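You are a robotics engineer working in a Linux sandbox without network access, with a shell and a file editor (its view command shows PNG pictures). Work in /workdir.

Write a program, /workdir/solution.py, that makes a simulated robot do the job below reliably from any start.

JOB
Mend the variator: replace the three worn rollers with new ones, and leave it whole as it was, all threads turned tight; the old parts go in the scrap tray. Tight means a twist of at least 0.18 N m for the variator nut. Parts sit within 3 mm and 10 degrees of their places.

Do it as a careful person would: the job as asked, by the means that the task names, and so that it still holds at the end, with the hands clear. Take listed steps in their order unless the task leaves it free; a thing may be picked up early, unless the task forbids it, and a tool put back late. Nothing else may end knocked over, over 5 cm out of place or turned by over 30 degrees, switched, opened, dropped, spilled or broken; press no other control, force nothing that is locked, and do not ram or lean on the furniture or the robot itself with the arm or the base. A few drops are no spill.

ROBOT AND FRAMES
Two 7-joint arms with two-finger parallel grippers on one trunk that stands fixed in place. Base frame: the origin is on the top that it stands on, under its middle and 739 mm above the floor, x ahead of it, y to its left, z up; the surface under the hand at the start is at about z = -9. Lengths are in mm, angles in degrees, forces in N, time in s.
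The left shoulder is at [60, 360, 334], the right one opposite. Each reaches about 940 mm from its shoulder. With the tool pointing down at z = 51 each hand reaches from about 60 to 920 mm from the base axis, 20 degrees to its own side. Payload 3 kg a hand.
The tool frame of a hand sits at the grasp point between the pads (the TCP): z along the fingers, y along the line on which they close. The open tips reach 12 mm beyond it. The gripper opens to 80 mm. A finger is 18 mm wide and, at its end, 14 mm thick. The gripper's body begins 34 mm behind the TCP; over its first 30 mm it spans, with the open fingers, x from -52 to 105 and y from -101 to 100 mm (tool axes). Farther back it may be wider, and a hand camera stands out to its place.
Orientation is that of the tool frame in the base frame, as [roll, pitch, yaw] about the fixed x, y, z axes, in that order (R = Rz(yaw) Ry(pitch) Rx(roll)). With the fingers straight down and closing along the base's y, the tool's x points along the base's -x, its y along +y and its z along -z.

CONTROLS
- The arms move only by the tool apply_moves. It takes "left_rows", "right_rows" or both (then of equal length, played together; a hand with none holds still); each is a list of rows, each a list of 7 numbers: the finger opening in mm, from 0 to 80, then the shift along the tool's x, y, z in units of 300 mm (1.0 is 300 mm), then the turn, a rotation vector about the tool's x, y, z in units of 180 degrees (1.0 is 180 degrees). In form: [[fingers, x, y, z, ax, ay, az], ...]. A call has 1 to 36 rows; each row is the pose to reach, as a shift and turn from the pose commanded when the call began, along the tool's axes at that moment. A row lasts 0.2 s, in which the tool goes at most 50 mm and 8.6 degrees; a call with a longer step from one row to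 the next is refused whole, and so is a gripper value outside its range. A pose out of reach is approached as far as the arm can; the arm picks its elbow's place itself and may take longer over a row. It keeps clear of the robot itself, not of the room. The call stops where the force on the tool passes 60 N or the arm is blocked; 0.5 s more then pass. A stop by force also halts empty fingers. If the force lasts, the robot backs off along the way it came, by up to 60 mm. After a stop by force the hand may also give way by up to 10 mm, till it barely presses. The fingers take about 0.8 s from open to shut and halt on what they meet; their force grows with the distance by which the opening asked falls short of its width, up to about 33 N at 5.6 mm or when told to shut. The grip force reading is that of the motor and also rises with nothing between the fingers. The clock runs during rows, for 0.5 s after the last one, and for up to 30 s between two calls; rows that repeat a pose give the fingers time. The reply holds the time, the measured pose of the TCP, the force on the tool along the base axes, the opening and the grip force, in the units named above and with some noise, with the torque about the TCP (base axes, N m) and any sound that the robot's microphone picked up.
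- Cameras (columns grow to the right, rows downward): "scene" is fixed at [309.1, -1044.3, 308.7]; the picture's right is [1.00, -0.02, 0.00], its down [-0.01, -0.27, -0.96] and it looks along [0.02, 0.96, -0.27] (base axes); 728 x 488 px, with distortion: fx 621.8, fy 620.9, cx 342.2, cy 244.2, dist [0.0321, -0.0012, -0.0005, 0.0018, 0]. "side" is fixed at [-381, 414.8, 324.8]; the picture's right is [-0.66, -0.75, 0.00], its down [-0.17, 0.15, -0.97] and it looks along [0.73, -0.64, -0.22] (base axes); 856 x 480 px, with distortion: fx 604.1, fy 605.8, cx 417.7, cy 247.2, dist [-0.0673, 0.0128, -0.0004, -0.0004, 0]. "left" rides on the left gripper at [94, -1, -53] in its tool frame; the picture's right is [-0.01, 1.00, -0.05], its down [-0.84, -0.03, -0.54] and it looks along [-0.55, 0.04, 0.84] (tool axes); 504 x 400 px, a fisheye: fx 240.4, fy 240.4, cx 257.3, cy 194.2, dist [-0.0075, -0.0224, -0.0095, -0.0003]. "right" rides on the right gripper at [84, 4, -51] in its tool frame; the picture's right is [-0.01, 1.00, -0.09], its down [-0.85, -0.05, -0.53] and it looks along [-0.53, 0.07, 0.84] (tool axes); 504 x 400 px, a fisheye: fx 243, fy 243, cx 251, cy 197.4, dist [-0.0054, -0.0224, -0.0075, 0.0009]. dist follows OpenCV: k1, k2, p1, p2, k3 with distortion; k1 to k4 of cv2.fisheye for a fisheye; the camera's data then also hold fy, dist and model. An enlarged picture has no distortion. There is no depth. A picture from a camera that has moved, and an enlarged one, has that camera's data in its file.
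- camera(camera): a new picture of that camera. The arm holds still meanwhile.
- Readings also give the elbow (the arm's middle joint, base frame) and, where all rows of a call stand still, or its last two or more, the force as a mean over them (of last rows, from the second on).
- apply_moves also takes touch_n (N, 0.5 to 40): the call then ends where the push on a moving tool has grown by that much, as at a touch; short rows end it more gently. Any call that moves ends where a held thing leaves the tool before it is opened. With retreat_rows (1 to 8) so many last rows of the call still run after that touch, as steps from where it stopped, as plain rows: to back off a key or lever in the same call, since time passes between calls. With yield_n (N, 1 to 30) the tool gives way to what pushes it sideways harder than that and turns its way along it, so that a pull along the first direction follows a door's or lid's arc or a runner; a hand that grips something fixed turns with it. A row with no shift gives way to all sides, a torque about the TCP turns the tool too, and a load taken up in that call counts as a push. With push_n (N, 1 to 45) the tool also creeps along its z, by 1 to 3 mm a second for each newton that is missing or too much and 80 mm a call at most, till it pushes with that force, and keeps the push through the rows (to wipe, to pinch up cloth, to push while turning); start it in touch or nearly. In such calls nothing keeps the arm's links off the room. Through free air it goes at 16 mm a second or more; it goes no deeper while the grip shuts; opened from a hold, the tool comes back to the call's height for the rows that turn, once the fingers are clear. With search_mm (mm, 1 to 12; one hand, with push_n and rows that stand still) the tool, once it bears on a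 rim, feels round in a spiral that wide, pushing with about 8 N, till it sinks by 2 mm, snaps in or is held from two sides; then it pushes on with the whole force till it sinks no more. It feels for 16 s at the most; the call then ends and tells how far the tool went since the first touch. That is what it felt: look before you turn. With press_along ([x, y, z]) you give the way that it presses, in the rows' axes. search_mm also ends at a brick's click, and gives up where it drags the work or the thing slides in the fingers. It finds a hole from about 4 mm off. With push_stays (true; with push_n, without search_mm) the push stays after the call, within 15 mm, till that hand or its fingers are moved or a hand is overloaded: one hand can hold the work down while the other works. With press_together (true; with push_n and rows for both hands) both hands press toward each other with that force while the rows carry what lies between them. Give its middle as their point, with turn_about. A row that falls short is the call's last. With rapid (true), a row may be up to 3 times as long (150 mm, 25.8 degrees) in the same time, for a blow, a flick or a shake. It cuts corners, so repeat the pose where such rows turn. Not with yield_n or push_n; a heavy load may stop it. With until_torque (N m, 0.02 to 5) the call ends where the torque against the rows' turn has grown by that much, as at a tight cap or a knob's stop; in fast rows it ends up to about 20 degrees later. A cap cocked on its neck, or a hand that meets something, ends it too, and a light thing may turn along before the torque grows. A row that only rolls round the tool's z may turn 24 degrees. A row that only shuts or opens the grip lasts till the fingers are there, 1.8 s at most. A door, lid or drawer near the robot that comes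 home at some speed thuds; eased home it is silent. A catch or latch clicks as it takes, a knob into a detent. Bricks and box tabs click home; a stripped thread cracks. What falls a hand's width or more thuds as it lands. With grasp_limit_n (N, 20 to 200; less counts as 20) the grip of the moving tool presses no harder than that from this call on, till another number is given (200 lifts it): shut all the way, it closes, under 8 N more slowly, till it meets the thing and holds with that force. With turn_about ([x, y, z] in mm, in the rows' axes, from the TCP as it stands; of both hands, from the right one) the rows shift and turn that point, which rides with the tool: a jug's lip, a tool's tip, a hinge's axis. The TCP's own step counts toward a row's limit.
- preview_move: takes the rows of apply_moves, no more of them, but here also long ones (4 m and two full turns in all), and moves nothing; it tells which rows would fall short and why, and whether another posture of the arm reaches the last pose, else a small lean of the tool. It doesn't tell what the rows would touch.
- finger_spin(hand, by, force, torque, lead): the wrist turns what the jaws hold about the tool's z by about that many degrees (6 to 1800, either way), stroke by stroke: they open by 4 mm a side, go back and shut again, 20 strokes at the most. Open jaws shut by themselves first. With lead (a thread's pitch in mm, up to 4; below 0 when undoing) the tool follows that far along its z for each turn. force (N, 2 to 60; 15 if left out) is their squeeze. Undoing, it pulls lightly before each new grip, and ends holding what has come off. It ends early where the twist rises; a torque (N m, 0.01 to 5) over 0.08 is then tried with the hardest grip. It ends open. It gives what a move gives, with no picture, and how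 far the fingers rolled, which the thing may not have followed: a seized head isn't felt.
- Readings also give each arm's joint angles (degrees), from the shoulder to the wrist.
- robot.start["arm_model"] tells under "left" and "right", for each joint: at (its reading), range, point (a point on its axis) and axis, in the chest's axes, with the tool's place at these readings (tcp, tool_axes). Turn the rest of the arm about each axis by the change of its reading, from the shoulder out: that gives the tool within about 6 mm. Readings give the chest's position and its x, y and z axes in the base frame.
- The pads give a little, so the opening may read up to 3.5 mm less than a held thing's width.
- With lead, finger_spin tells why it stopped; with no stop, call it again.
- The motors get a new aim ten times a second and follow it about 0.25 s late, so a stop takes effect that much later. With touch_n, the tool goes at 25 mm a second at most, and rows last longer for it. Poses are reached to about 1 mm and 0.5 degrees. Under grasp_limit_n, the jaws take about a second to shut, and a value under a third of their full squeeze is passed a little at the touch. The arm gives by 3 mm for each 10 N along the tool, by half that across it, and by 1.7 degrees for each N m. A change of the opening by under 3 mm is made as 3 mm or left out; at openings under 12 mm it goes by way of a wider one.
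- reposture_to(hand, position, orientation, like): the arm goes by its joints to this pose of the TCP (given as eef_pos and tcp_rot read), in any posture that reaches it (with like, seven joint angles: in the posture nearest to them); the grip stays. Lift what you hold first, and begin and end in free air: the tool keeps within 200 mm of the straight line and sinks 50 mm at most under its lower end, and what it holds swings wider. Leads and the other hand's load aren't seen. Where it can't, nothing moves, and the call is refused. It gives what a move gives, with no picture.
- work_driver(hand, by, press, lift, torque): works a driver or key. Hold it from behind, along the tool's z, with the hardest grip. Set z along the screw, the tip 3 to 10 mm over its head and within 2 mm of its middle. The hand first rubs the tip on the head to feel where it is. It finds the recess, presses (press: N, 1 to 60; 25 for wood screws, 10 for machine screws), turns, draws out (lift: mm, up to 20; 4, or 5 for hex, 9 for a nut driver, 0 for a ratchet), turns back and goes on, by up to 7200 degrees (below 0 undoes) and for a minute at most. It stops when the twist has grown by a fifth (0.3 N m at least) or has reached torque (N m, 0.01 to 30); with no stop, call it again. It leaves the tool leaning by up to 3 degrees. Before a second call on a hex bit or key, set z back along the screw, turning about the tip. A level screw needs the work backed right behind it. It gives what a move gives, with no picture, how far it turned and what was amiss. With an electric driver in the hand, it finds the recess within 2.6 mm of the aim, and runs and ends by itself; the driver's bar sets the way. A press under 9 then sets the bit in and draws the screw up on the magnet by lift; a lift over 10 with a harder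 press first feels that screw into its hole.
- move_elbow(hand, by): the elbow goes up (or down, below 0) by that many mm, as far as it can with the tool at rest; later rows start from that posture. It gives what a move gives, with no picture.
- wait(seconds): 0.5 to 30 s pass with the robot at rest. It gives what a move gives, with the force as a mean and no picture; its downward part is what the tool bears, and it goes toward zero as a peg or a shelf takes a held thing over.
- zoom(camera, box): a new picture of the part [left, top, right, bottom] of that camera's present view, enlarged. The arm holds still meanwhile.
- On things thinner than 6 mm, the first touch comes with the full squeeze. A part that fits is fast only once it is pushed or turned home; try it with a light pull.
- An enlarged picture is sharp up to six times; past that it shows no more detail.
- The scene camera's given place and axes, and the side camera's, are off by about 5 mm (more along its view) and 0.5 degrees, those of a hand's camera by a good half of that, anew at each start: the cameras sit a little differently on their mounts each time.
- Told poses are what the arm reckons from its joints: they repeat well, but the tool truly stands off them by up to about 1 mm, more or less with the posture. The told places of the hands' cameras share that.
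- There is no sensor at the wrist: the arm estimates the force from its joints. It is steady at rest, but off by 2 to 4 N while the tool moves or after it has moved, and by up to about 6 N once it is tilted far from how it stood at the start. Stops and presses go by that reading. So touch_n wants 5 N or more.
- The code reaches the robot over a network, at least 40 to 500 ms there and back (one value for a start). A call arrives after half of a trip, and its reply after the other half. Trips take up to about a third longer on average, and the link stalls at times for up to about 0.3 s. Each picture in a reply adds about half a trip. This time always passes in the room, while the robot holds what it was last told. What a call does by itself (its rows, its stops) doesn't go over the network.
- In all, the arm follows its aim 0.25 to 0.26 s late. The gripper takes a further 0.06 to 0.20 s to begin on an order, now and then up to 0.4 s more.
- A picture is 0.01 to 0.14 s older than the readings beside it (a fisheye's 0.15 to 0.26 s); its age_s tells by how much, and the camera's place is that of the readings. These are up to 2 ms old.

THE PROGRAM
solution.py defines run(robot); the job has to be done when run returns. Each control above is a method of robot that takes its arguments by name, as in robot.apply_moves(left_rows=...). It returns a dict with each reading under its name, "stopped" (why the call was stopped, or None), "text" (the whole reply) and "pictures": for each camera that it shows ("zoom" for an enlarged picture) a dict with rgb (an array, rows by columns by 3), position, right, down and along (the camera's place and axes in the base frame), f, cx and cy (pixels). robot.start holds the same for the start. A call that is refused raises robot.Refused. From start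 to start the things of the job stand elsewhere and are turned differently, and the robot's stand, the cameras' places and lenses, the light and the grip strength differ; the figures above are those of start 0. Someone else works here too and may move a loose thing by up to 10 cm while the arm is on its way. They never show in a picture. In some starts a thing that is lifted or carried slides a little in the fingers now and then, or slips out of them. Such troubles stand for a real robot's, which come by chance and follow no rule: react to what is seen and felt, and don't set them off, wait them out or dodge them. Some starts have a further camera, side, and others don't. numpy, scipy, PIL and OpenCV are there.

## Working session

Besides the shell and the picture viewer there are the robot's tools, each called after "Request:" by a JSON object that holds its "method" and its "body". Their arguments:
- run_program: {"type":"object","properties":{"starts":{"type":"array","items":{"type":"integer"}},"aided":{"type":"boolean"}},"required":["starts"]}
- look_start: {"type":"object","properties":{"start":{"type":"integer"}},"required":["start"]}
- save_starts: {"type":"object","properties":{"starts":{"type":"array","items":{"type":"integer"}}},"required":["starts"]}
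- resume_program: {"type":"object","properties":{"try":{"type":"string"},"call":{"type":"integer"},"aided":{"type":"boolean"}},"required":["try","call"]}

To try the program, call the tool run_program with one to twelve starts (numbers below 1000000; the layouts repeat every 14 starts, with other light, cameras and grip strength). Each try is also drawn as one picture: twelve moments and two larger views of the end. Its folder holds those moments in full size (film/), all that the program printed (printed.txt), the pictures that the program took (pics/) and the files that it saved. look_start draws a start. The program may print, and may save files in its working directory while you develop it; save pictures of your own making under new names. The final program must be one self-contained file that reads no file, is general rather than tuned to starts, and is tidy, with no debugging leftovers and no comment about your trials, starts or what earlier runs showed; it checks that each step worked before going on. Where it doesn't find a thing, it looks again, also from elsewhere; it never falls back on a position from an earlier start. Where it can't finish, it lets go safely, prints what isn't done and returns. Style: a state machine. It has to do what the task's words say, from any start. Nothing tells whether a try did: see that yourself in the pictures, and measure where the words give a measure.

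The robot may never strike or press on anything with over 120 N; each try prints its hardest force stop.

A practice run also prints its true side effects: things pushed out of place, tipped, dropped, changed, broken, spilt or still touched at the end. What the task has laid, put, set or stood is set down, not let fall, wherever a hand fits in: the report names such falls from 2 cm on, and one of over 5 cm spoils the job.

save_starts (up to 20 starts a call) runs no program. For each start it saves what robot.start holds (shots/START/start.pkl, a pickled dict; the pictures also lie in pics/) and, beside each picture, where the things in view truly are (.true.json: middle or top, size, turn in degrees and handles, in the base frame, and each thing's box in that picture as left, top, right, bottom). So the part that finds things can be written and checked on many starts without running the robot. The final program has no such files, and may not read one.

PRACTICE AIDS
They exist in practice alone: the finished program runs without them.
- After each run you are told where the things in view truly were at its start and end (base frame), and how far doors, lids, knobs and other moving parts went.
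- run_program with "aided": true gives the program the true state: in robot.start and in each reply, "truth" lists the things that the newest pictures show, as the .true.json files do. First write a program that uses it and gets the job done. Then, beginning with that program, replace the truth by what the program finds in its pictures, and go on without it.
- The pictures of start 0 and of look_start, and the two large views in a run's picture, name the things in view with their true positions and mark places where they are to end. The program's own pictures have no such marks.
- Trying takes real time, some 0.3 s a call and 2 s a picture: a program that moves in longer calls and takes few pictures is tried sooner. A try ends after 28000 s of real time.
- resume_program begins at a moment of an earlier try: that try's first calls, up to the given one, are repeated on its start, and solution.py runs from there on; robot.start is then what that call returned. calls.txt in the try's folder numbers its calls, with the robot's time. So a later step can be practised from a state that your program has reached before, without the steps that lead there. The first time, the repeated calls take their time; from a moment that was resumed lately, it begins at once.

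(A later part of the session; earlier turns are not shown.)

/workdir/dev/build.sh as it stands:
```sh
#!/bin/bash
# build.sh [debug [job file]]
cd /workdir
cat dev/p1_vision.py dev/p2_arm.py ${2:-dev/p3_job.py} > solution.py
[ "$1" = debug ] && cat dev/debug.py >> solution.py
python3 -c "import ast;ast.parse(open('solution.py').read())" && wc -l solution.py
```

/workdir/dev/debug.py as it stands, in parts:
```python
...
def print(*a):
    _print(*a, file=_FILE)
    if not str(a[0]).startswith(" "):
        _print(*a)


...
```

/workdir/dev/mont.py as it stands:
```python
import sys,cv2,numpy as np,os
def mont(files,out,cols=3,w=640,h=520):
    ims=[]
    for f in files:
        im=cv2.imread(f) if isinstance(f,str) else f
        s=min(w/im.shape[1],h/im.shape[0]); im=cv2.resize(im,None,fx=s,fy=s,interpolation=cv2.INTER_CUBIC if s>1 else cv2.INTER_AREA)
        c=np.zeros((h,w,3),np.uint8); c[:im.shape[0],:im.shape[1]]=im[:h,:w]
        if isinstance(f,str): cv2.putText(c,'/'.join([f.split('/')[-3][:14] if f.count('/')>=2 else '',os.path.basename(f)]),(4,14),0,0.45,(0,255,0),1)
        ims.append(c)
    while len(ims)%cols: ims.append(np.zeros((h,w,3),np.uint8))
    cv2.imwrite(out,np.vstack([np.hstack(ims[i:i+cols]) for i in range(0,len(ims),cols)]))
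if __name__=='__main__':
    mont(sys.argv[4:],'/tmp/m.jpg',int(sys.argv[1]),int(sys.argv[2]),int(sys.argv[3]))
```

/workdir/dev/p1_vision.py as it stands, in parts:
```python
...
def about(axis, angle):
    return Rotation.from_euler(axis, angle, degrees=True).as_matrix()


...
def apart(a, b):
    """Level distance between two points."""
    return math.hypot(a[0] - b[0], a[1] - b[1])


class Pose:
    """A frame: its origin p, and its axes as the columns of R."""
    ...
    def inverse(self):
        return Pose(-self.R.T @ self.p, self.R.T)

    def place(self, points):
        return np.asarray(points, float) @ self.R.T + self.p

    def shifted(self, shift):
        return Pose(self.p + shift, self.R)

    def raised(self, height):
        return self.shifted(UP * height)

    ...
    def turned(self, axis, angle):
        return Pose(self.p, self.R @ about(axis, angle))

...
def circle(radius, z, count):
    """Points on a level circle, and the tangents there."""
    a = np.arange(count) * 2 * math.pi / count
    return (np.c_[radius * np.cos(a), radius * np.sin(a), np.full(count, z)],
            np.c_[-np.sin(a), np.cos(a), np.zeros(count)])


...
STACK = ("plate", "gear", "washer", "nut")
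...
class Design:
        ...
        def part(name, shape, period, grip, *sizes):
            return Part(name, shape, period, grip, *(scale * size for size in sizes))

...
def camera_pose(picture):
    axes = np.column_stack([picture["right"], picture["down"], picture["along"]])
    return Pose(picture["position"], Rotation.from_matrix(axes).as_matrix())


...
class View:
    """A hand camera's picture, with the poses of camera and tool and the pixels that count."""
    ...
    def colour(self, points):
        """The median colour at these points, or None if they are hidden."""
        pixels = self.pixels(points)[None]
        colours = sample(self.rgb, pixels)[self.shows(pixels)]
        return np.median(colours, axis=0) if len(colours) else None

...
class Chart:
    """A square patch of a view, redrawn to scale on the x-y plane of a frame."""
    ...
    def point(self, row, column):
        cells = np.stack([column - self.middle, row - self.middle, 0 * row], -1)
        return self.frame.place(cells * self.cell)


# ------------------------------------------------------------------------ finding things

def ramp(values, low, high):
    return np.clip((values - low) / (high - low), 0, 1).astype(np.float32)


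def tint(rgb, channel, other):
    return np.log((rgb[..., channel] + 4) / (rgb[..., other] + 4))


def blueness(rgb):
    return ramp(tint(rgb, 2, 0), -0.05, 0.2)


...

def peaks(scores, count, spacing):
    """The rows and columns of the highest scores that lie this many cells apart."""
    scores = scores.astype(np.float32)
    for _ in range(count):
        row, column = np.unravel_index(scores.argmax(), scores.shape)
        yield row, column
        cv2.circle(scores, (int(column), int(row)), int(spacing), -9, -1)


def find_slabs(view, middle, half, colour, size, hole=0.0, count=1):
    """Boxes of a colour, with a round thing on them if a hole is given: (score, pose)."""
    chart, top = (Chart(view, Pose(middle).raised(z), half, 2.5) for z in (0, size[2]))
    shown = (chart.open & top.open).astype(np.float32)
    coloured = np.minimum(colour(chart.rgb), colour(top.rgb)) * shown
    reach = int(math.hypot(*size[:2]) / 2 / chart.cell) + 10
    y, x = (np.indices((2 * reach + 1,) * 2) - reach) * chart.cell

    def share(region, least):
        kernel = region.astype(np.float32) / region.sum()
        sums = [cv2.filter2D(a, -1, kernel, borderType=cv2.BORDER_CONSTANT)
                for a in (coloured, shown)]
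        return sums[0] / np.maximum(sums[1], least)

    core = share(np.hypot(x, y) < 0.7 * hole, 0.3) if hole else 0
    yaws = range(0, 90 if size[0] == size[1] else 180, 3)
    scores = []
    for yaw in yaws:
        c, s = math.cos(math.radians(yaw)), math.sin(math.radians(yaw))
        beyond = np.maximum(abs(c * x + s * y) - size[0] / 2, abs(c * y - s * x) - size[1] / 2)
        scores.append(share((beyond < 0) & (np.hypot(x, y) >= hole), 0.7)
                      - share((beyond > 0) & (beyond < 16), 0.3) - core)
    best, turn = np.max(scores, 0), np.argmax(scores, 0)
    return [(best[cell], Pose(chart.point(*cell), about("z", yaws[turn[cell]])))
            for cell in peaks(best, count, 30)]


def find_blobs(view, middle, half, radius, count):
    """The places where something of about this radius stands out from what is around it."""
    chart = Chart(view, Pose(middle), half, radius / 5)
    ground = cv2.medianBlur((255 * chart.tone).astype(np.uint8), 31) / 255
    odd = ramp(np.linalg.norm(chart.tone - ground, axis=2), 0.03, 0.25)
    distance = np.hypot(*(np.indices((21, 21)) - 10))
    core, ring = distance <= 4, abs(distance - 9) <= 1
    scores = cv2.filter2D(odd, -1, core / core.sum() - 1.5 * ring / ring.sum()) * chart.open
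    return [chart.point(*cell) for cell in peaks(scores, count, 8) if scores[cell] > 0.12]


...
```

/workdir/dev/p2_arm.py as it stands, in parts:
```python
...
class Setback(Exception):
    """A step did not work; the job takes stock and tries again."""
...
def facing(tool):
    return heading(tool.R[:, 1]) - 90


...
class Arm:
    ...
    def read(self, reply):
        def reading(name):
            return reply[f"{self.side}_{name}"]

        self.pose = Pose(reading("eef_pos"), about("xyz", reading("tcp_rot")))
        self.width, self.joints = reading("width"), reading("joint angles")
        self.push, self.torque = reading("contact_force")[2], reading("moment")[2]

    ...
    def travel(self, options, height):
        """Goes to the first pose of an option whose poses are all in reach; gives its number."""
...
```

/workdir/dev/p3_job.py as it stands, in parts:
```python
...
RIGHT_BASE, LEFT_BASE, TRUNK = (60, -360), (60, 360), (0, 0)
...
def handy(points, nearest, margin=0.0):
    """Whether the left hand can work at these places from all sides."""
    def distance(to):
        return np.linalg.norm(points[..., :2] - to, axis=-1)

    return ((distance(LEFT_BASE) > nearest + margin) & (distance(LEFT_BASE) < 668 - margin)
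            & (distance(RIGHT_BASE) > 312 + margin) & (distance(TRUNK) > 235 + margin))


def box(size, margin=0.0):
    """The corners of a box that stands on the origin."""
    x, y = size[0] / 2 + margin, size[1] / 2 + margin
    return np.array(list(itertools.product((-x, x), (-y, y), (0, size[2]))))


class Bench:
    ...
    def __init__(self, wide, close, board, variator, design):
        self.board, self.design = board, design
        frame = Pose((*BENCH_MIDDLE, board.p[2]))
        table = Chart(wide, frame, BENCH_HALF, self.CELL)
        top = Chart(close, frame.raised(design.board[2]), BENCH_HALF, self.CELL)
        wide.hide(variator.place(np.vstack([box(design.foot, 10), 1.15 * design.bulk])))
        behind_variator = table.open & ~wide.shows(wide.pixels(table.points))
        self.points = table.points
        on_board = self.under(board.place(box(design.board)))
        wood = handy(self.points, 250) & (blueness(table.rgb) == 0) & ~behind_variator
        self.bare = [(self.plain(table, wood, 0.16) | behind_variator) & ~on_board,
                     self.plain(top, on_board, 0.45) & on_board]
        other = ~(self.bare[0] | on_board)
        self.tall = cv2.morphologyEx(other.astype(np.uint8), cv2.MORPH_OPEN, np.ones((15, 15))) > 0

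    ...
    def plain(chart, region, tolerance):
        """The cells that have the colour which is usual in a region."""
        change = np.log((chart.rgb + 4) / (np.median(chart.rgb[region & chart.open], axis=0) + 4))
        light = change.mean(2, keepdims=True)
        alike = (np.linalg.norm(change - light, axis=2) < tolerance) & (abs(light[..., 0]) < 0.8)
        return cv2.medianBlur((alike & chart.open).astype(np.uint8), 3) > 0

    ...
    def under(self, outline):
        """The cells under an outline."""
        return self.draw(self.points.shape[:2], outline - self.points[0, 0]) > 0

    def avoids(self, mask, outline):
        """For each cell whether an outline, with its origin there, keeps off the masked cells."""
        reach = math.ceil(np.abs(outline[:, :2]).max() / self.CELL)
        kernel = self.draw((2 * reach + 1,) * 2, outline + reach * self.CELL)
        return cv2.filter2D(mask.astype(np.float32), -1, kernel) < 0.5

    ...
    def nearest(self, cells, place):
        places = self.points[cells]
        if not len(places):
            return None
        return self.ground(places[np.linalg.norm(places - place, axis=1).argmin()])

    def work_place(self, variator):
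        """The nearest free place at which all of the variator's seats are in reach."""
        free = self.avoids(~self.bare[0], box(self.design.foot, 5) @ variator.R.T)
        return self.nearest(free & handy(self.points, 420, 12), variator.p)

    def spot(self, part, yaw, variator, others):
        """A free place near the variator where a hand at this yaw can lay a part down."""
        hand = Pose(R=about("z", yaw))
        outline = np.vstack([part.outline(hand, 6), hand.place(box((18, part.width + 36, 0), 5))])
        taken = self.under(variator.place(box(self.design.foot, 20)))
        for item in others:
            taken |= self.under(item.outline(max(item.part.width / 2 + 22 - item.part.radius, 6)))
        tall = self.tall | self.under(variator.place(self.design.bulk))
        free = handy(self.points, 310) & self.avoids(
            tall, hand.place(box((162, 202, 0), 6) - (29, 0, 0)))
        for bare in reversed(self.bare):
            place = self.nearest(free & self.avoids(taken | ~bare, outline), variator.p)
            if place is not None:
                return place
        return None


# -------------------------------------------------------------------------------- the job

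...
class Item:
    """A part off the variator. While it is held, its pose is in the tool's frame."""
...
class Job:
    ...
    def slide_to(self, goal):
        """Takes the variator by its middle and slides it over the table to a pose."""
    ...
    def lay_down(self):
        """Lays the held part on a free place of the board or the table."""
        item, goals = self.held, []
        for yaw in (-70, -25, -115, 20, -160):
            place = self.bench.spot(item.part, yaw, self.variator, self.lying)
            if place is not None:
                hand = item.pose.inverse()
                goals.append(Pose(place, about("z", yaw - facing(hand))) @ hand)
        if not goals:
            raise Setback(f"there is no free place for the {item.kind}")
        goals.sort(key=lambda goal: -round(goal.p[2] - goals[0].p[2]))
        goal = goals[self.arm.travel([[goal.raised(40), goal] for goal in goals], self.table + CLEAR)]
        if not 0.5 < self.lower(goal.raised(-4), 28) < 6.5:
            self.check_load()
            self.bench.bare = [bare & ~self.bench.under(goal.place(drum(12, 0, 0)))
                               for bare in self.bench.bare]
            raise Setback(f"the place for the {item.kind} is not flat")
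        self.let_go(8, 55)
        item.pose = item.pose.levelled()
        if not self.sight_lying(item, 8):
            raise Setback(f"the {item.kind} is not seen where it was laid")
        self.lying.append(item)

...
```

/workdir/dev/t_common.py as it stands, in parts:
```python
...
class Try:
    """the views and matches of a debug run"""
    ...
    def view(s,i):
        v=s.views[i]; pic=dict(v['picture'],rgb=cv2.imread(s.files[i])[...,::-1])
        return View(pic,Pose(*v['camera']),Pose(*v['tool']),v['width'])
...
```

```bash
                        break
                if not count:
                    break
            if kind not in self.missing():
                return
        raise Setback(f"the {kind} is not in sight")

    def fetch(self):
        """Picks up the thing that is wanted next."""
        def ease(item):
            ways = self.ways_to_take(item)
            return -item.misses, -ways[0][1] if ways else -99, apart(item.pose.p, LEFT_BASE)

        item = max((item for item in self.lying if item.kind == self.wanted()), key=ease)
        for _ in range(3):
            ways, before = self.ways_to_take(item), item.pose
            if not ways:
                break
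            hover = self.table + np.interp(apart(before.p, LEFT_BASE), (200, 320), (75, CLEAR))
            tool, width, play = ways[self.arm.travel([[way[0].raised(50), way[0]] for way in ways], hover)]
            self.arm.jaws(width + play)
            if not self.sight_lying(item, 12):
                self.lying.remove(item)
                self.last_seen = before.p
                raise Setback(f"the {item.kind} is not where it was")
            turn = nearest_turn(item.pose.yaw - before.yaw, 0, item.part.period)
            if apart(item.pose.p, before.p) < 6 and abs(turn) < 12:
                item.misses += 1
                tool = Pose(item.pose.p, about("z", turn)) @ tool.shifted(-before.p)
                self.grasp(item, tool, width, play, 22)
                self.lying.remove(item)
                self.lift(item, 30)
                return
        raise Setback(f"the fingers find no way to the {item.kind}")

    def seat_roller(self):
        """Lowers the held roller into an empty seat, as far as the fingers fit."""
        seat = self.visit_seat(self.seats_with(METAL)[0])
        self.sight_load()
        goal = pointing(seat.p + UP * self.held.part.height / 2, seat.yaw, LEAN, self.held.middle)
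        lowest = pointing(seat.p + UP * 15 * self.design.scale, seat.yaw, LEAN, PAD_CORNER)
        if self.lower(goal.at_height(max(goal.p[2], lowest.p[2])), 16) > 2.5:
            self.held.misses += 1
            raise Setback("the roller does not go into its seat")
        self.seats = None
        self.let_go(4, 85)

    def put_on(self):
        """Puts the held part on the shaft."""
        arm, item, part = self.arm, self.held, self.held.part
        yaw = arm.easy_yaw(self.variator.p) + STROKE / 2 if item.kind == "nut" else self.work_yaw()
        yaw = nearest_turn(self.variator.yaw + facing(item.pose.inverse()), yaw, part.period)
        self.visit_shaft(yaw, back=30 if item.kind == "plate" else 0)
        self.sight_load()
        hand = item.pose.inverse()
        rest = self.design.shaft_top - 3.2 if item.kind == "nut" else part.seat
        seat = Pose(self.variator.p + UP * rest,
                    about("z", nearest_turn(self.variator.yaw, yaw - facing(hand), part.period)))
        goal, above = seat @ hand, self.design.shaft_top - rest + 6
        arm.move(goal.raised(above + 8))
        if self.lower(goal.raised(-2), above + 2) > 3.3:
            item.misses += 1
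            raise Setback(f"the {item.kind} does not go down the shaft")
        self.let_go(8, self.table + CLEAR - arm.pose.p[2])
        self.level += 1
        self.top_part(yaw)

    def run_down_nut(self):
        """Screws the nut down stroke by stroke, till the twist rises."""
        nut = self.grip_nut(STROKE / 2)
        for _ in range(10):
            if not self.arm.roll(STROKE, self.design.pitch * STROKE / 360, until_torque=0.15):
                break
            self.regrip_nut(nut, STROKE)
        self.arm.jaws(nut.part.width + 8.5)
        self.nut_down = True

    def tighten(self):
        """Presses the variator on the table by its nut, and turns the nut till it is tight."""
        arm = self.arm
        nut = self.grip_nut(45)
        if nut.pose.p[2] < self.table + nut.part.seat + 2.5:
            arm.roll(-6, PRESS, step=2)
            slack = []
            for _ in range(4):
                arm.roll(0.5)
                slack.append(arm.torque)
            twists = [0.0]
            while len(twists) < 50 and not self.tight:
                arm.roll(2.5)
                twists.append(arm.torque - np.mean(slack))
                self.tight = min(twists[-2:]) > TWIST
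        arm.roll(0.1, -PRESS)
        arm.jaws(nut.part.width + 8.5)
        if not self.tight:
            self.nut_down = False
            raise Setback("the nut is not tight yet")
        self.top_part(facing(arm.pose))

    def slide_back(self):
        """Slides the variator back to where it stood."""
        self.slide_to(self.home.at_height(self.table))

    def recover(self):
        """Takes stock of what the hand holds, and draws it clear."""
        arm = self.arm
        arm.jaws(arm.opening)
        if self.held and arm.width < 5:
            print(f"The {self.held.kind} was dropped.")
            if self.held.kind in (WORN, NEW):
                self.seats = None
            self.held, self.last_seen = None, arm.pose.p
        if not self.held and not arm.opening:
            arm.jaws(min(arm.width + 7, 80))
        arm.move(arm.pose.at_height(max(arm.pose.p[2], arm.headroom)), step=6)


def run(robot):
    job, setbacks = Job(robot), 0
    state = job.next_state()
    while state is not State.DONE and setbacks <= PATIENCE:
        print(state.name)
        try:
            getattr(job, state.name.lower())()
            state = job.next_state()
        except (Setback, robot.Refused) as setback:
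            print(f"{state.name}: {setback}")
            state, setbacks = State.RECOVER, setbacks + 1
E
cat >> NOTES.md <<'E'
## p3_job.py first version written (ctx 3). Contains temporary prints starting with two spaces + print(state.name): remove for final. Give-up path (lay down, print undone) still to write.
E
cat > /tmp/t1.py <<'E'
import sys; sys.path.insert(0,'/workdir/dev')
from t_common import *
ims=[]
for n in (2,6,7,10,11,12):
    T=Try(f'011_start{n}'); wide=T.view(0)
    tr={t['name']:t for t in T.views[0]['truth'] if 'centre' in t}
    table=tr['variator pulley']['foot_top_z'][0]; D=Design(tr['variator pulley']['size'][0]/145)
    J=Job.__new__(Job); J.table=table; J.design=D
    t0=time.time()
    J.look=lambda p=None:T.view(1); V,_=J.find_blue(wide,D.variator[4],D.foot,62)
    J.look=lambda p=None:T.view(2); B,close=J.find_blue(wide,D.board_edges,D.board)
    J.sight_tray(wide,BENCH_MIDDLE,BENCH_HALF)
    print(n,V.p,round(V.yaw),tr['variator pulley']['centre'],tr['variator pulley']['yaw'],B.p,round(B.yaw),tr['blue roller board']['centre'],tr['blue roller board']['yaw'],'tray',tr['scrap tray']['centre'],tr['scrap tray']['yaw'],tr['scrap tray']['size'])
    bl=find_blobs(wide,(*BENCH_MIDDLE,table+12),BENCH_HALF,12,24)
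    b=Bench(wide,close,B,V,D)
    im=Chart(wide,Pose((*BENCH_MIDDLE,table)),BENCH_HALF,2).rgb[...,::-1].copy()
    im[b.bare[0]]+=(0,35,0); im[b.bare[1]]+=(0,50,50); im[b.tall]*=0.5
    im=np.clip(im,0,255).astype(np.uint8)
    px=lambda p:tuple(int(v) for v in (p[:2]-b.points[0,0,:2])/2)
    for p in bl: cv2.circle(im,px(p),6,(255,0,255),1)
    if not handy(V.p,420):
        w=b.work_place(V); print('  slide',w)
        if w is not None: V=Pose(w,V.R)
    cv2.polylines(im,[cv2.convexHull(np.array([px(p) for p in V.place(box(D.foot))]))],True,(255,255,255))
    lying=[]
    for name in STACK[::-1]:
        c=[(y,b.spot(D.parts[name],y,V,lying)) for y in (-70,-25,-115,20,-160)]
        c=sorted([x for x in c if x[1] is not None],key=lambda x:-x[1][2])
        if not c: print('  none',name); continue
        y,p=c[0]; lying.append(Item(name,D.parts[name],Pose(p))); print('  ',name,y,p,len(c),end=';')
        cv2.circle(im,px(p),int(D.parts[name].radius/2),(0,0,255),2)
    print(round(time.time()-t0,1)); ims.append(im[:,100:430])
mont(ims,'/tmp/m.jpg',3,500,790)
E
python3 /tmp/t1.py
```

```text
  tray 0.51 [ 380.  -492.5   -7. ] 90Traceback (most recent call last):
  File "/tmp/t1.py", line 13, in <module>
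    print(n,V.p,round(V.yaw),tr['variator pulley']['centre'],tr['variator pulley']['yaw'],B.p,round(B.yaw),tr['blue roller board']['centre'],tr['blue roller board']['yaw'],'tray',tr['scrap tray']['centre'],tr['scrap tray']['yaw'],tr['scrap tray']['size'])
                                                                                                                                                                                   ~~^^^^^^^^^^^^^^
KeyError: 'scrap tray'
```

View /tmp/m.jpg

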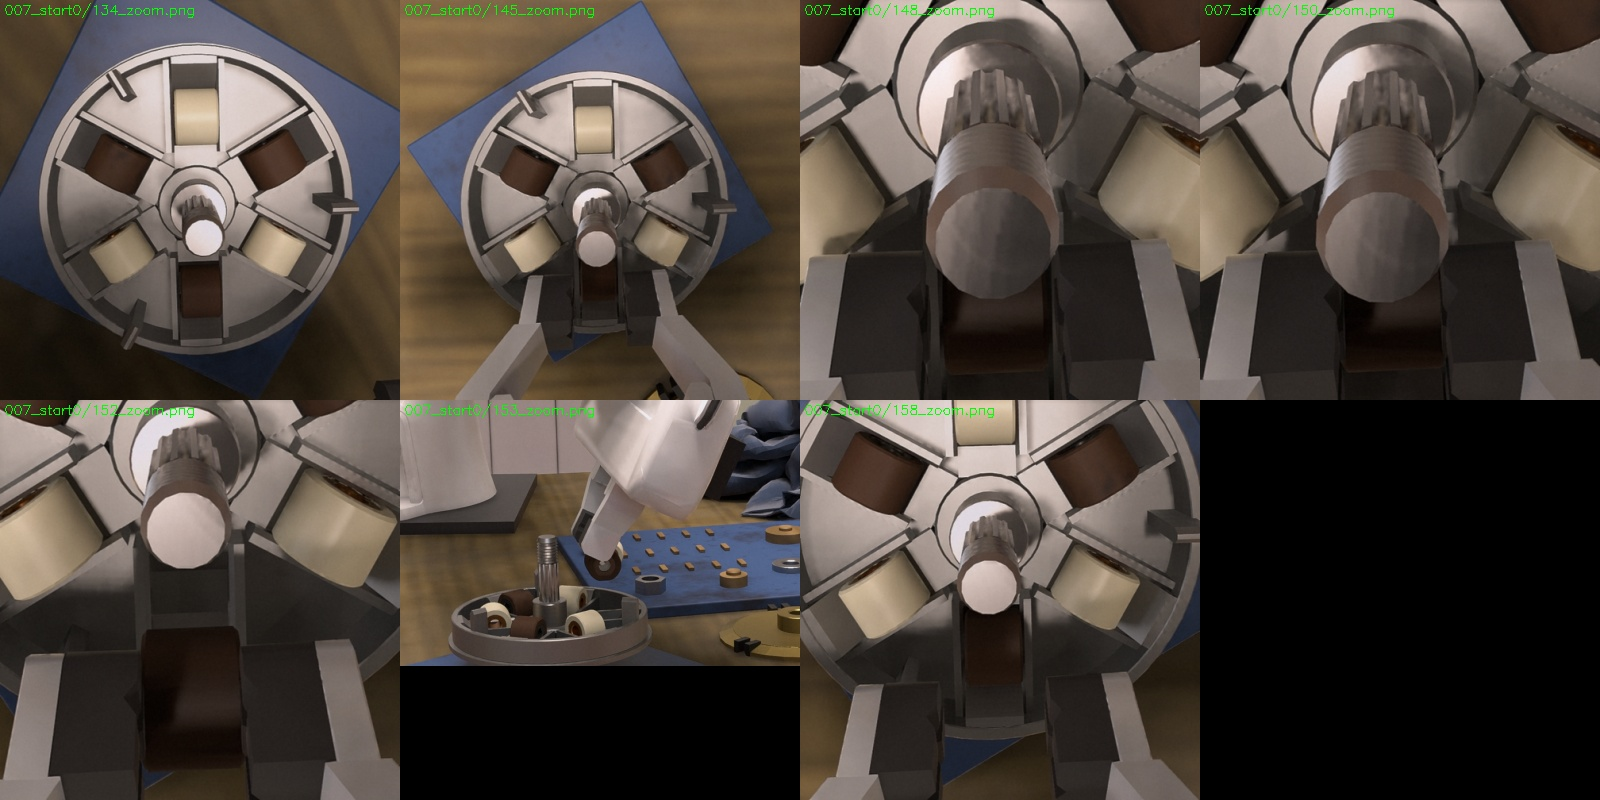

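```bash
cd /workdir && python3 - <<'E'
s=open('/tmp/t1.py').read()
s=s.replace("tr={t['name']:t for t in T.views[0]['truth'] if 'centre' in t}","""import json
    tr={t['name']:t for f in glob.glob(f'/workdir/shots/{n}/pics/*.true.json') for t in json.load(open(f)) if 'centre' in t}
    tr.update({t['name']:t for v in T.views for t in v['truth'] if 'centre' in t})""")
open('/tmp/t1.py','w').write(s)
E
python3 /tmp/t1.py
```

```text
  tray 0.51 [ 380.  -492.5   -7. ] 90
2 [ 305.09 -267.14   -7.  ] -140 [303.0, -273.0, 37.0] -140.0 [330.46  49.32  -7.  ] 97 [329.0, 47.0, 2.0] -83.0 tray [380.0, -498.0, 9.0] -93.0 [151.0, 120.0, 34.0]
  slide [ 354. -222.   -7.]
   nut -70 [286.   -36.     1.11] 5;   washer -70 [372.   -20.     1.11] 5;   gear -115 [262.   108.     1.11] 5;  none plate
6.0
  tray 0.69 [ 387.5 -325.    -8. ] 96
6 [ 221.67 -146.86   -8.  ] -124 [221.0, -147.0, 38.0] -124.0 [336.22 198.42  -8.  ] 96 [334.0, 199.0, 1.0] -84.0 tray [386.0, -321.0, 9.0] -85.0 [156.0, 123.0, 35.0]
  slide [ 256. -102.   -8.]
   nut -70 [272.  106.    0.4] 5;   washer -70 [326.  198.    0.4] 5;   gear -25 [368.  138.    0.4] 5;   plate -70 [404. -20.  -8.] 5;6.0
  tray 0.87 [ 410.  -447.5   -5. ] 90
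7 [ 222.43 -244.59   -5.  ] -72 [217.0, -245.0, 40.0] -72.0 [291.   143.93  -5.  ] -85 [286.0, 143.0, 4.0] -85.0 tray [404.0, -445.0, 13.0] -87.0 [153.0, 123.0, 35.0]
  slide [ 324. -172.   -5.]
   nut -70 [324.    66.     3.11] 5;   washer -70 [240.    60.     3.11] 5;   gear -70 [344.   126.     3.11] 5;   plate -70 [280. -32.  -5.] 5;5.8
  tray 0.74 [ 397.5 -435.    -2. ] 126
10 [ 360.   -172.67   -2.  ] -92 [354.0, -174.0, 42.0] -92.0 [236.98  74.98  -2.  ] 106 [232.0, 73.0, 7.0] -74.0 tray [390.0, -431.0, 17.0] -55.0 [150.0, 120.0, 37.0]
   nut -70 [306.     6.     6.11] 5;   washer -70 [262.    40.     6.11] 5;   gear 20 [322.    76.     6.11] 5;   plate -25 [430. -22.  -2.] 1;5.5
  tray 0.76 [ 355.  -347.5   -5. ] 90
11 [ 158.55 -134.36   -5.  ] -87 [160.0, -135.0, 40.0] -87.0 [302.71 166.51  -5.  ] 95 [298.0, 162.0, 4.0] -85.0 tray [355.0, -344.0, 12.0] -91.0 [161.0, 112.0, 33.0]
  slide [234. -86.  -5.]
   nut -70 [236.    78.     3.17] 5;   washer -70 [340.    90.     3.17] 5;   gear -25 [ 398. -146.   -5.] 4;   plate 20 [396. -20.  -5.] 1;5.8
  tray 0.37 [ 327.5 -330.    -2. ] 117
12 [282.72 -86.37  -2.  ] -117 [280.0, -88.0, 42.0] -117.0 [312.15 215.35  -2.  ] 76 [310.0, 214.0, 7.0] -104.0 tray [324.0, -326.0, 15.0] -64.0 [149.0, 124.0, 34.0]
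   nut -70 [336.   134.     6.05] 5;   washer -70 [334.   186.     6.05] 5;   gear -70 [310.  48.  -2.] 5;   plate -70 [380. 376.  -2.] 5;5.8
```

View /tmp/m.jpg

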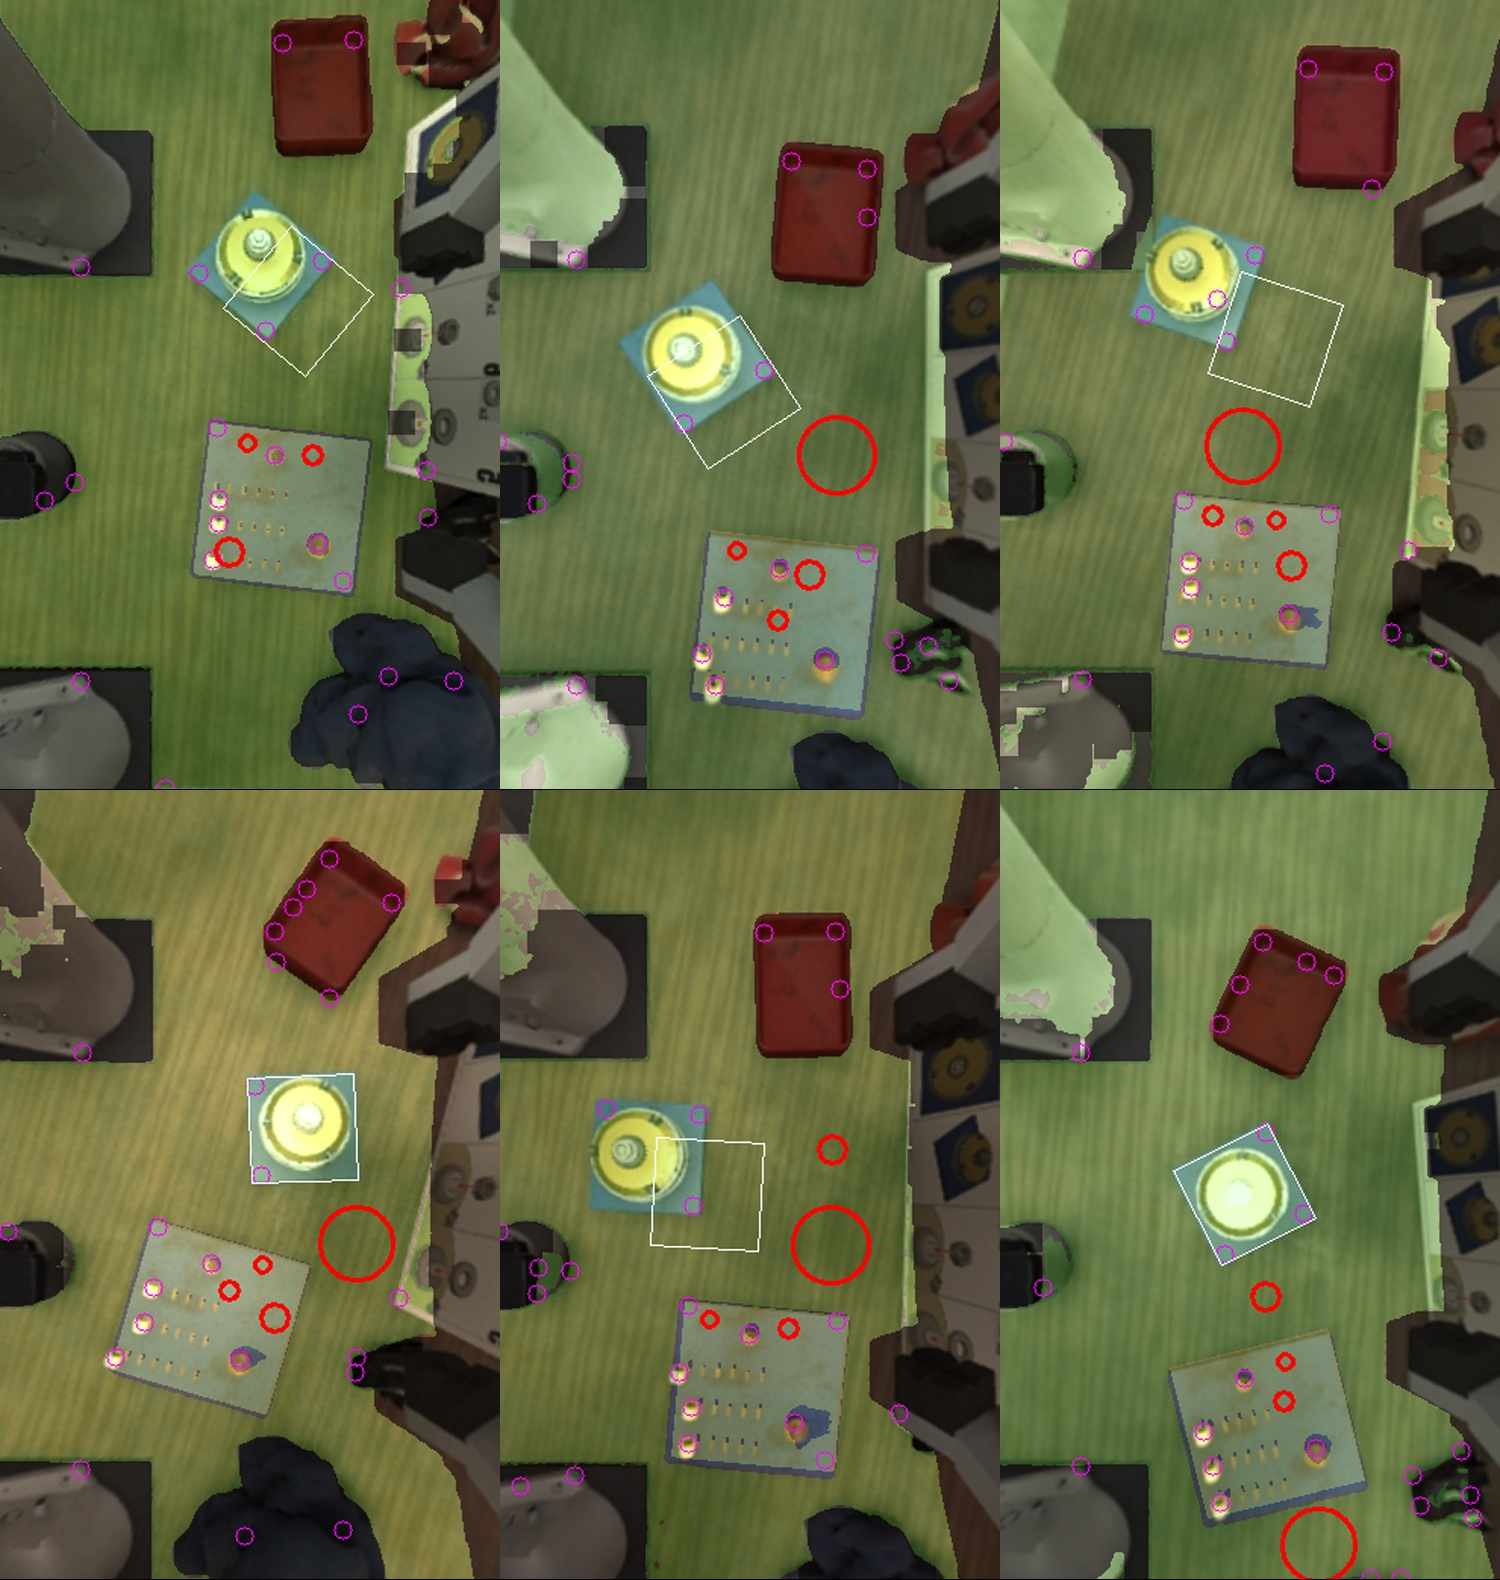

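```bash
cd /workdir && cat > /tmp/t2.py <<'E'
import sys,json; sys.path.insert(0,'/workdir/dev')
from t_common import *
def stats(v,tr,tag):
    table=tr['scrap tray']['foot_top_z'][0]
    ch=Chart(v,Pose((300,-150,table)),300,4); med=np.median(ch.rgb[ch.open],0)
    out=f"{tag} table {med} RG {tint(med,0,1):.2f} BR {tint(med,2,0):.2f}"
    for name,ab in (('scrap tray',(0,1)),('blue roller board',(2,0))):
        if name not in tr: continue
        c=Chart(v,Pose(tr[name]['centre']),40,2)
        if c.open.mean()>.5: out+=f" | {name[:5]} {np.median(c.rgb[c.open],0)} {np.percentile(tint(c.rgb[c.open],*ab),(10,50))-tint(med,*ab)}"
    print(out)
for n in (2,6,7,10,11,12):
    T=Try(f'011_start{n}')
    tr={t['name']:t for f in glob.glob(f'/workdir/shots/{n}/pics/*.true.json') for t in json.load(open(f)) if 'centre' in t}
    stats(T.view(0),tr,n)
for n in (0,1,3,4,5,8,9,13,14,16,21,30):
    st=pickle.load(open(f'/workdir/shots/{n}/start.pkl','rb'))
    tr={t['name']:t for f in glob.glob(f'/workdir/shots/{n}/pics/*.true.json') for t in json.load(open(f)) if 'centre' in t}
    p=st['pictures']['right']
    if 'scrap tray' in tr: stats(View(p,camera_pose(p),Pose(st['right_eef_pos'],about('xyz',st['right_tcp_rot'])),80),tr,f'r{n}')
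E
python3 /tmp/t2.py
```

```text
Traceback (most recent call last):
  File "/tmp/t2.py", line 15, in <module>
    stats(T.view(0),tr,n)
    ~~~~~^^^^^^^^^^^^^^^^
  File "/tmp/t2.py", line 4, in stats
    table=tr['scrap tray']['foot_top_z'][0]
          ~~^^^^^^^^^^^^^^
KeyError: 'scrap tray'
```

```bash
cd /workdir && sed -i "s/^    stats(T.view(0),tr,n)/    tr.update({t['name']:t for v in T.views for t in v['truth'] if 'centre' in t}); stats(T.view(0),tr,n)/" /tmp/t2.py && python3 /tmp/t2.py
```

```text
2 table [101.08  87.02  63.64] RG 0.14 BR -0.44 | scrap [183.03  75.36  50.7 ] [0.64 0.69] | blue  [ 74.    90.08 108.87] [0.59 0.83]
6 table [102.91  82.41  72.53] RG 0.21 BR -0.33 | scrap [200.88  79.47  62.66] [0.59 0.65] | blue  [ 66.45  87.9  112.24] [0.53 0.86]
7 table [110.62  88.07  74.74] RG 0.22 BR -0.38 | scrap [215.11  78.82  78.75] [0.71 0.75] | blue  [ 76.34  90.32 105.05] [0.43 0.71]
10 table [132.33  98.47  76.12] RG 0.29 BR -0.53 | scrap [219.28  85.69  65.86] [0.57 0.63] | blue  [100.56 109.99 129.22] [0.53 0.78]
11 table [109.62  78.94  61.88] RG 0.31 BR -0.55 | scrap [198.61  74.26  58.28] [0.55 0.6 ] | blue  [65.64 73.94 96.03] [0.66 0.91]
12 table [107.53  90.79  72.72] RG 0.16 BR -0.37 | scrap [182.    82.56  55.64] [0.55 0.6 ] | blue  [62.31 78.24 96.29] [0.55 0.81]
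```

```bash
cd /workdir && python3 - <<'E'
p='dev/p1_vision.py'; s=open(p).read()
a=s.index('def blueness'); b=s.index('def peaks')
s=s[:a]+s[b:]
s=s.replace('''def ramp(values''','''BLUE, RED = (2, 0), (0, 1)      # the two channels whose ratio tells the colour


def ramp(values''')
s=s.replace('''    coloured = np.minimum(colour(chart.rgb), colour(top.rgb)) * shown
''','''    tints = [tint(layer.rgb, *colour) for layer in (chart, top)]
    coloured = ramp(np.minimum(*tints) - np.median(tints[0][chart.open]), 0.27, 0.52) * shown
''')
s=s.replace('''        return self.frame.place(cells * self.cell)
''','''        return self.frame.place(cells * self.cell)

    def contrast(self):
        """How much each cell differs from what is usual around it."""
        usual = cv2.medianBlur((255 * self.tone).astype(np.uint8), 31) / 255
        return np.linalg.norm(self.tone - usual, axis=2)
''')
s=s.replace('''    ground = cv2.medianBlur((255 * chart.tone).astype(np.uint8), 31) / 255
    odd = ramp(np.linalg.norm(chart.tone - ground, axis=2), 0.03, 0.25)
''','''    odd = ramp(chart.contrast(), 0.03, 0.25)
''')
open(p,'w').write(s)
p='dev/p3_job.py'; s=open(p).read()
s=s.replace("wood = handy(self.points, 250) & (blueness(table.rgb) == 0) & ~behind_variator","wood = handy(self.points, 250) & ~on_board & ~behind_variator")
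s=s.replace('''self.plain(top, on_board, 0.45) & on_board]''','''self.plain(top, on_board, 0.5) & on_board]''')
s=s.replace('''        alike = (np.linalg.norm(change - light, axis=2) < tolerance) & (abs(light[..., 0]) < 0.8)
        return cv2.medianBlur((alike & chart.open).astype(np.uint8), 3) > 0''','''        return ((np.linalg.norm(change - light, axis=2) < tolerance) & chart.open
                & (abs(light[..., 0] + 0.2) < 0.7) & (chart.contrast() < 0.13))''')
a=s.index('    def spot(self'); b=s.index('# -------------------------------------------------------------------------------- the job')
s=s[:a]+'''    def spots(self, part, variator, others):
        """Free places for a part, the nearest to the variator first; their yaw is the hand's."""
        taken = self.under(variator.place(box(self.design.foot, 20)))
        for item in others:
            taken |= self.under(item.outline(max(item.part.width / 2 + 24 - item.part.radius, 6)))
        tall = self.tall | self.under(variator.place(self.design.bulk))
        spots = []
        for yaw in (-70, -25, -115, 20, -160):
            hand = Pose(R=about("z", yaw))
            outline = np.vstack([part.outline(hand, 5),
                                 hand.place(box((18, part.width + 36, 0), 6))])
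            free = (np.logical_or(*(self.avoids(taken | ~bare, outline) for bare in self.bare))
                    & self.avoids(tall, hand.place(box((162, 202, 0), 8) - (29, 0, 0)))
                    & handy(self.points, 345, -35))
            if free.any():
                spots.append(hand.shifted(self.nearest(free, variator.p)))
        return sorted(spots, key=lambda spot: apart(spot.p, variator.p) + abs(spot.yaw + 60))


'''+s[b:]
s=s.replace('''        if not len(places):
            return None
''','')
s=s.replace('''        free = self.avoids(~self.bare[0], box(self.design.foot, 5) @ variator.R.T)
        return self.nearest(free & handy(self.points, 420, 12), variator.p)''','''        free = (self.avoids(~self.bare[0], box(self.design.foot, 5) @ variator.R.T)
                & handy(self.points, 420, 12))
        return Pose(self.nearest(free, variator.p), variator.R) if free.any() else None''')
s=s.replace('''        if place is not None:
            self.slide_to(Pose(place, self.variator.R))''','''        if place:
            self.slide_to(place)''')
a=s.index('        item, goals = self.held, []'); b=s.index('        goal = goals[self.arm.travel([[goal.raised(40)')
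s=s[:a]+'''        item, others, plate = self.held, list(self.lying), self.design.parts["plate"]
        if self.level:
            spots = self.bench.spots(plate, self.variator, others)
            others += [Item("plate", plate, spot) for spot in spots[:1]]
        hand = item.pose.inverse()
        goals = [spot.turned("z", -facing(hand)) @ hand
                 for spot in self.bench.spots(item.part, self.variator, others)]
        if not goals:
            raise Setback(f"there is no free place for the {item.kind}")
'''+s[b:]
s=s.replace('blueness','BLUE').replace('redness','RED')
open(p,'w').write(s)
s=open('/tmp/t1.py').read()
s=s.replace("print('  slide',w)","print('  slide',w and w.p)").replace("V=Pose(w,V.R)","V=w")
a=s.index("    for name in STACK[::-1]"); b=s.index("        cv2.circle(im,px(p),int(")
s=s[:a]+'''    for name in ('plate','nut','washer','gear'):
        c=b.spots(D.parts[name],V,lying)
        if not c: print('  none',name); continue
        p=c[0].p; lying.append(Item(name,D.parts[name],c[0])); print('  ',name,round(c[0].yaw),p,len(c),end=';')
'''+s[b:]
s=s.replace("    print(n,V.p","    0 and print(n,V.p").replace("3,500,790","3,400,630")
open('/tmp/t1.py','w').write(s)
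E
python3 /tmp/t1.py
```

```text
  tray 0.92 [ 380. -490.   -7.] 90
  slide [-192. -156.   -7.]
   plate -70 [-238.  160.   -7.] 5;   nut -70 [-240.  238.   -7.] 5;   washer -25 [ 312. -244.   -7.] 2;   gear 20 [368.     0.     1.11] 1;8.1
  tray 0.87 [ 387.5 -325.    -8. ] 96
  slide [ 256. -102.   -8.]
   plate -70 [406. -18.  -8.] 5;   nut -70 [282.  36.  -8.] 5;   washer -70 [200.  34.  -8.] 5;   gear -70 [360.  52.  -8.] 5;9.4
  tray 0.93 [ 410.  -447.5   -5. ] 90
  slide [ 324. -172.   -5.]
   plate -70 [276. -34.  -5.] 5;   nut -70 [202. -90.  -5.] 5;   washer -70 [372. -28.  -5.] 5;   gear -25 [434. -40.  -5.] 5;7.2
  tray 0.9 [ 397.5 -435.    -2. ] 126
   plate -70 [ 216. -100.   -2.] 4;   nut -70 [342. -54.  -2.] 5;   washer -70 [300.     6.     6.11] 5;   gear -25 [430. -20.  -2.] 3;7.0
  tray 0.85 [ 355.  -347.5   -5. ] 90
  slide [234. -86.  -5.]
   plate -25 [ 402. -142.   -5.] 2;   nut -70 [250.    80.     3.17] 5;   washer -115 [322.  30.  -5.] 4;   gear -160 [352. -54.  -5.] 3;7.2
  tray 0.89 [ 327.5 -330.    -2. ] 114
   plate -70 [194.  58.  -2.] 5;   nut -70 [298.  48.  -2.] 5;   washer -70 [340.   136.     6.05] 5;   gear -115 [364.   194.     6.05] 5;7.1
```

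View /tmp/m.jpg

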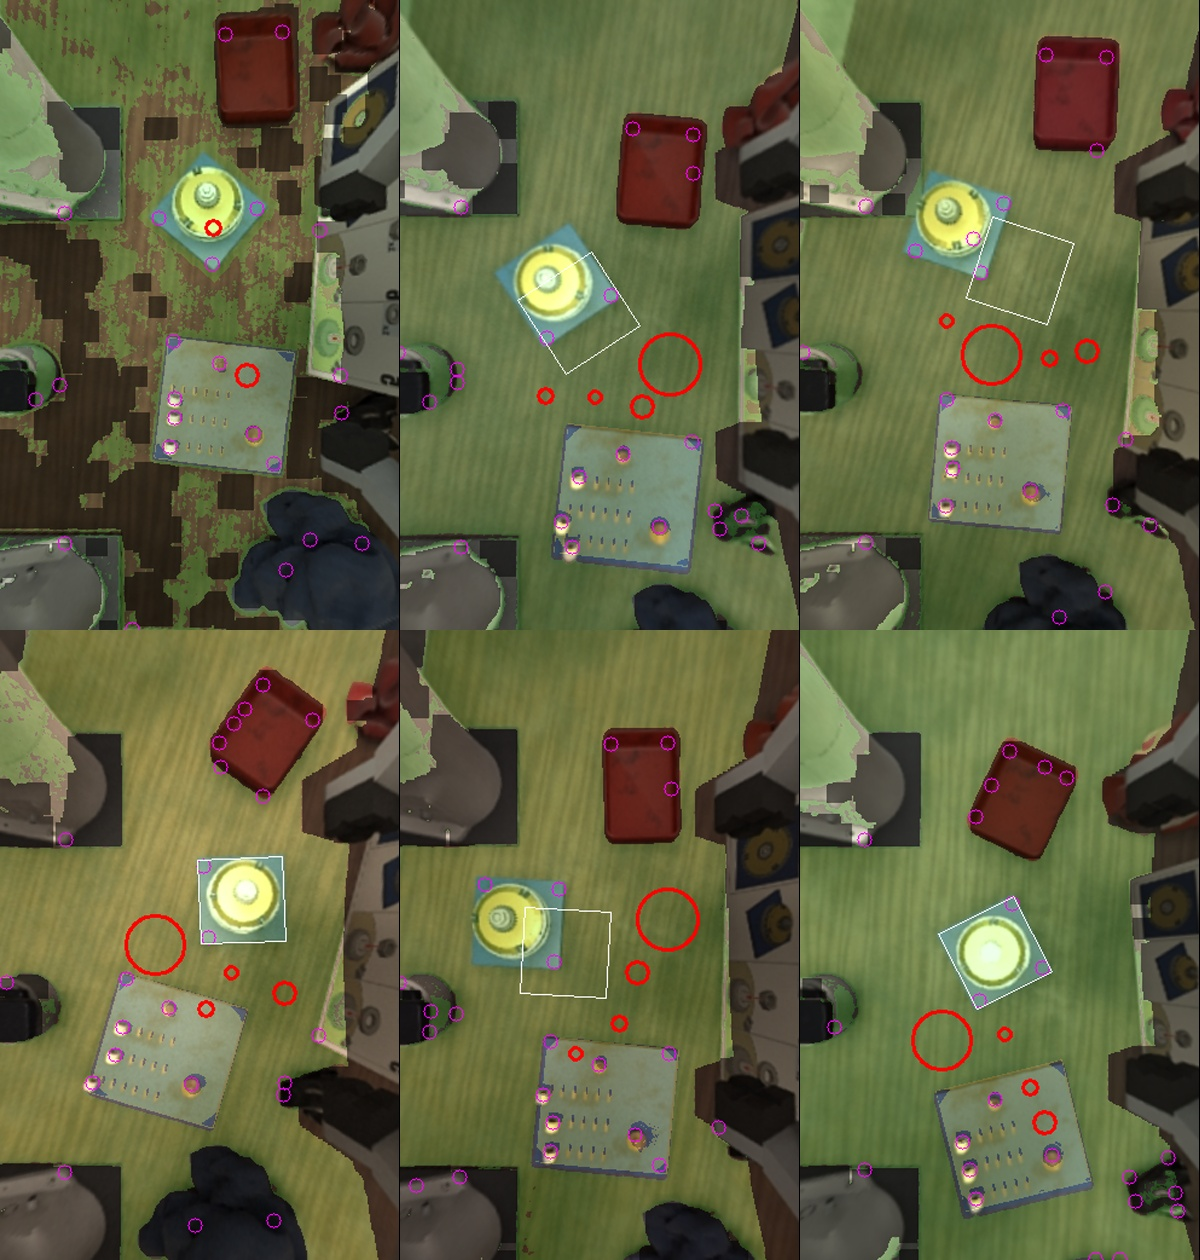

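```bash
cd /workdir && python3 - <<'E'
p='dev/p3_job.py'; s=open(p).read()
s=s.replace("wood = handy(self.points, 250) & ~on_board & ~behind_variator","""wood = (self.under(board.place(box(design.board, 40))) & ~on_board
                | self.under(variator.place(box(design.foot, 60))) & ~behind_variator)""")
s=s.replace("self.plain(table, wood, 0.16)","self.plain(table, wood, 0.2)")
s=s.replace("""& (distance(TRUNK) > 235 + margin))""","""& (distance(TRUNK) > 235 + margin)
            & (points[..., 0] > 150))""")
open(p,'w').write(s)
E
python3 /tmp/t1.py | head -3; dev/build.sh debug
```

```text
  tray 0.92 [ 380. -490.   -7.] 90
  slide [ 354. -222.   -7.]
   plate -70 [ 248. -122.   -7.] 5;   nut -70 [336. -90.  -7.] 5;   washer -70 [374.   -24.     1.11] 5;   gear -25 [192. -62.  -7.] 4;5.0
1544 solution.py
```

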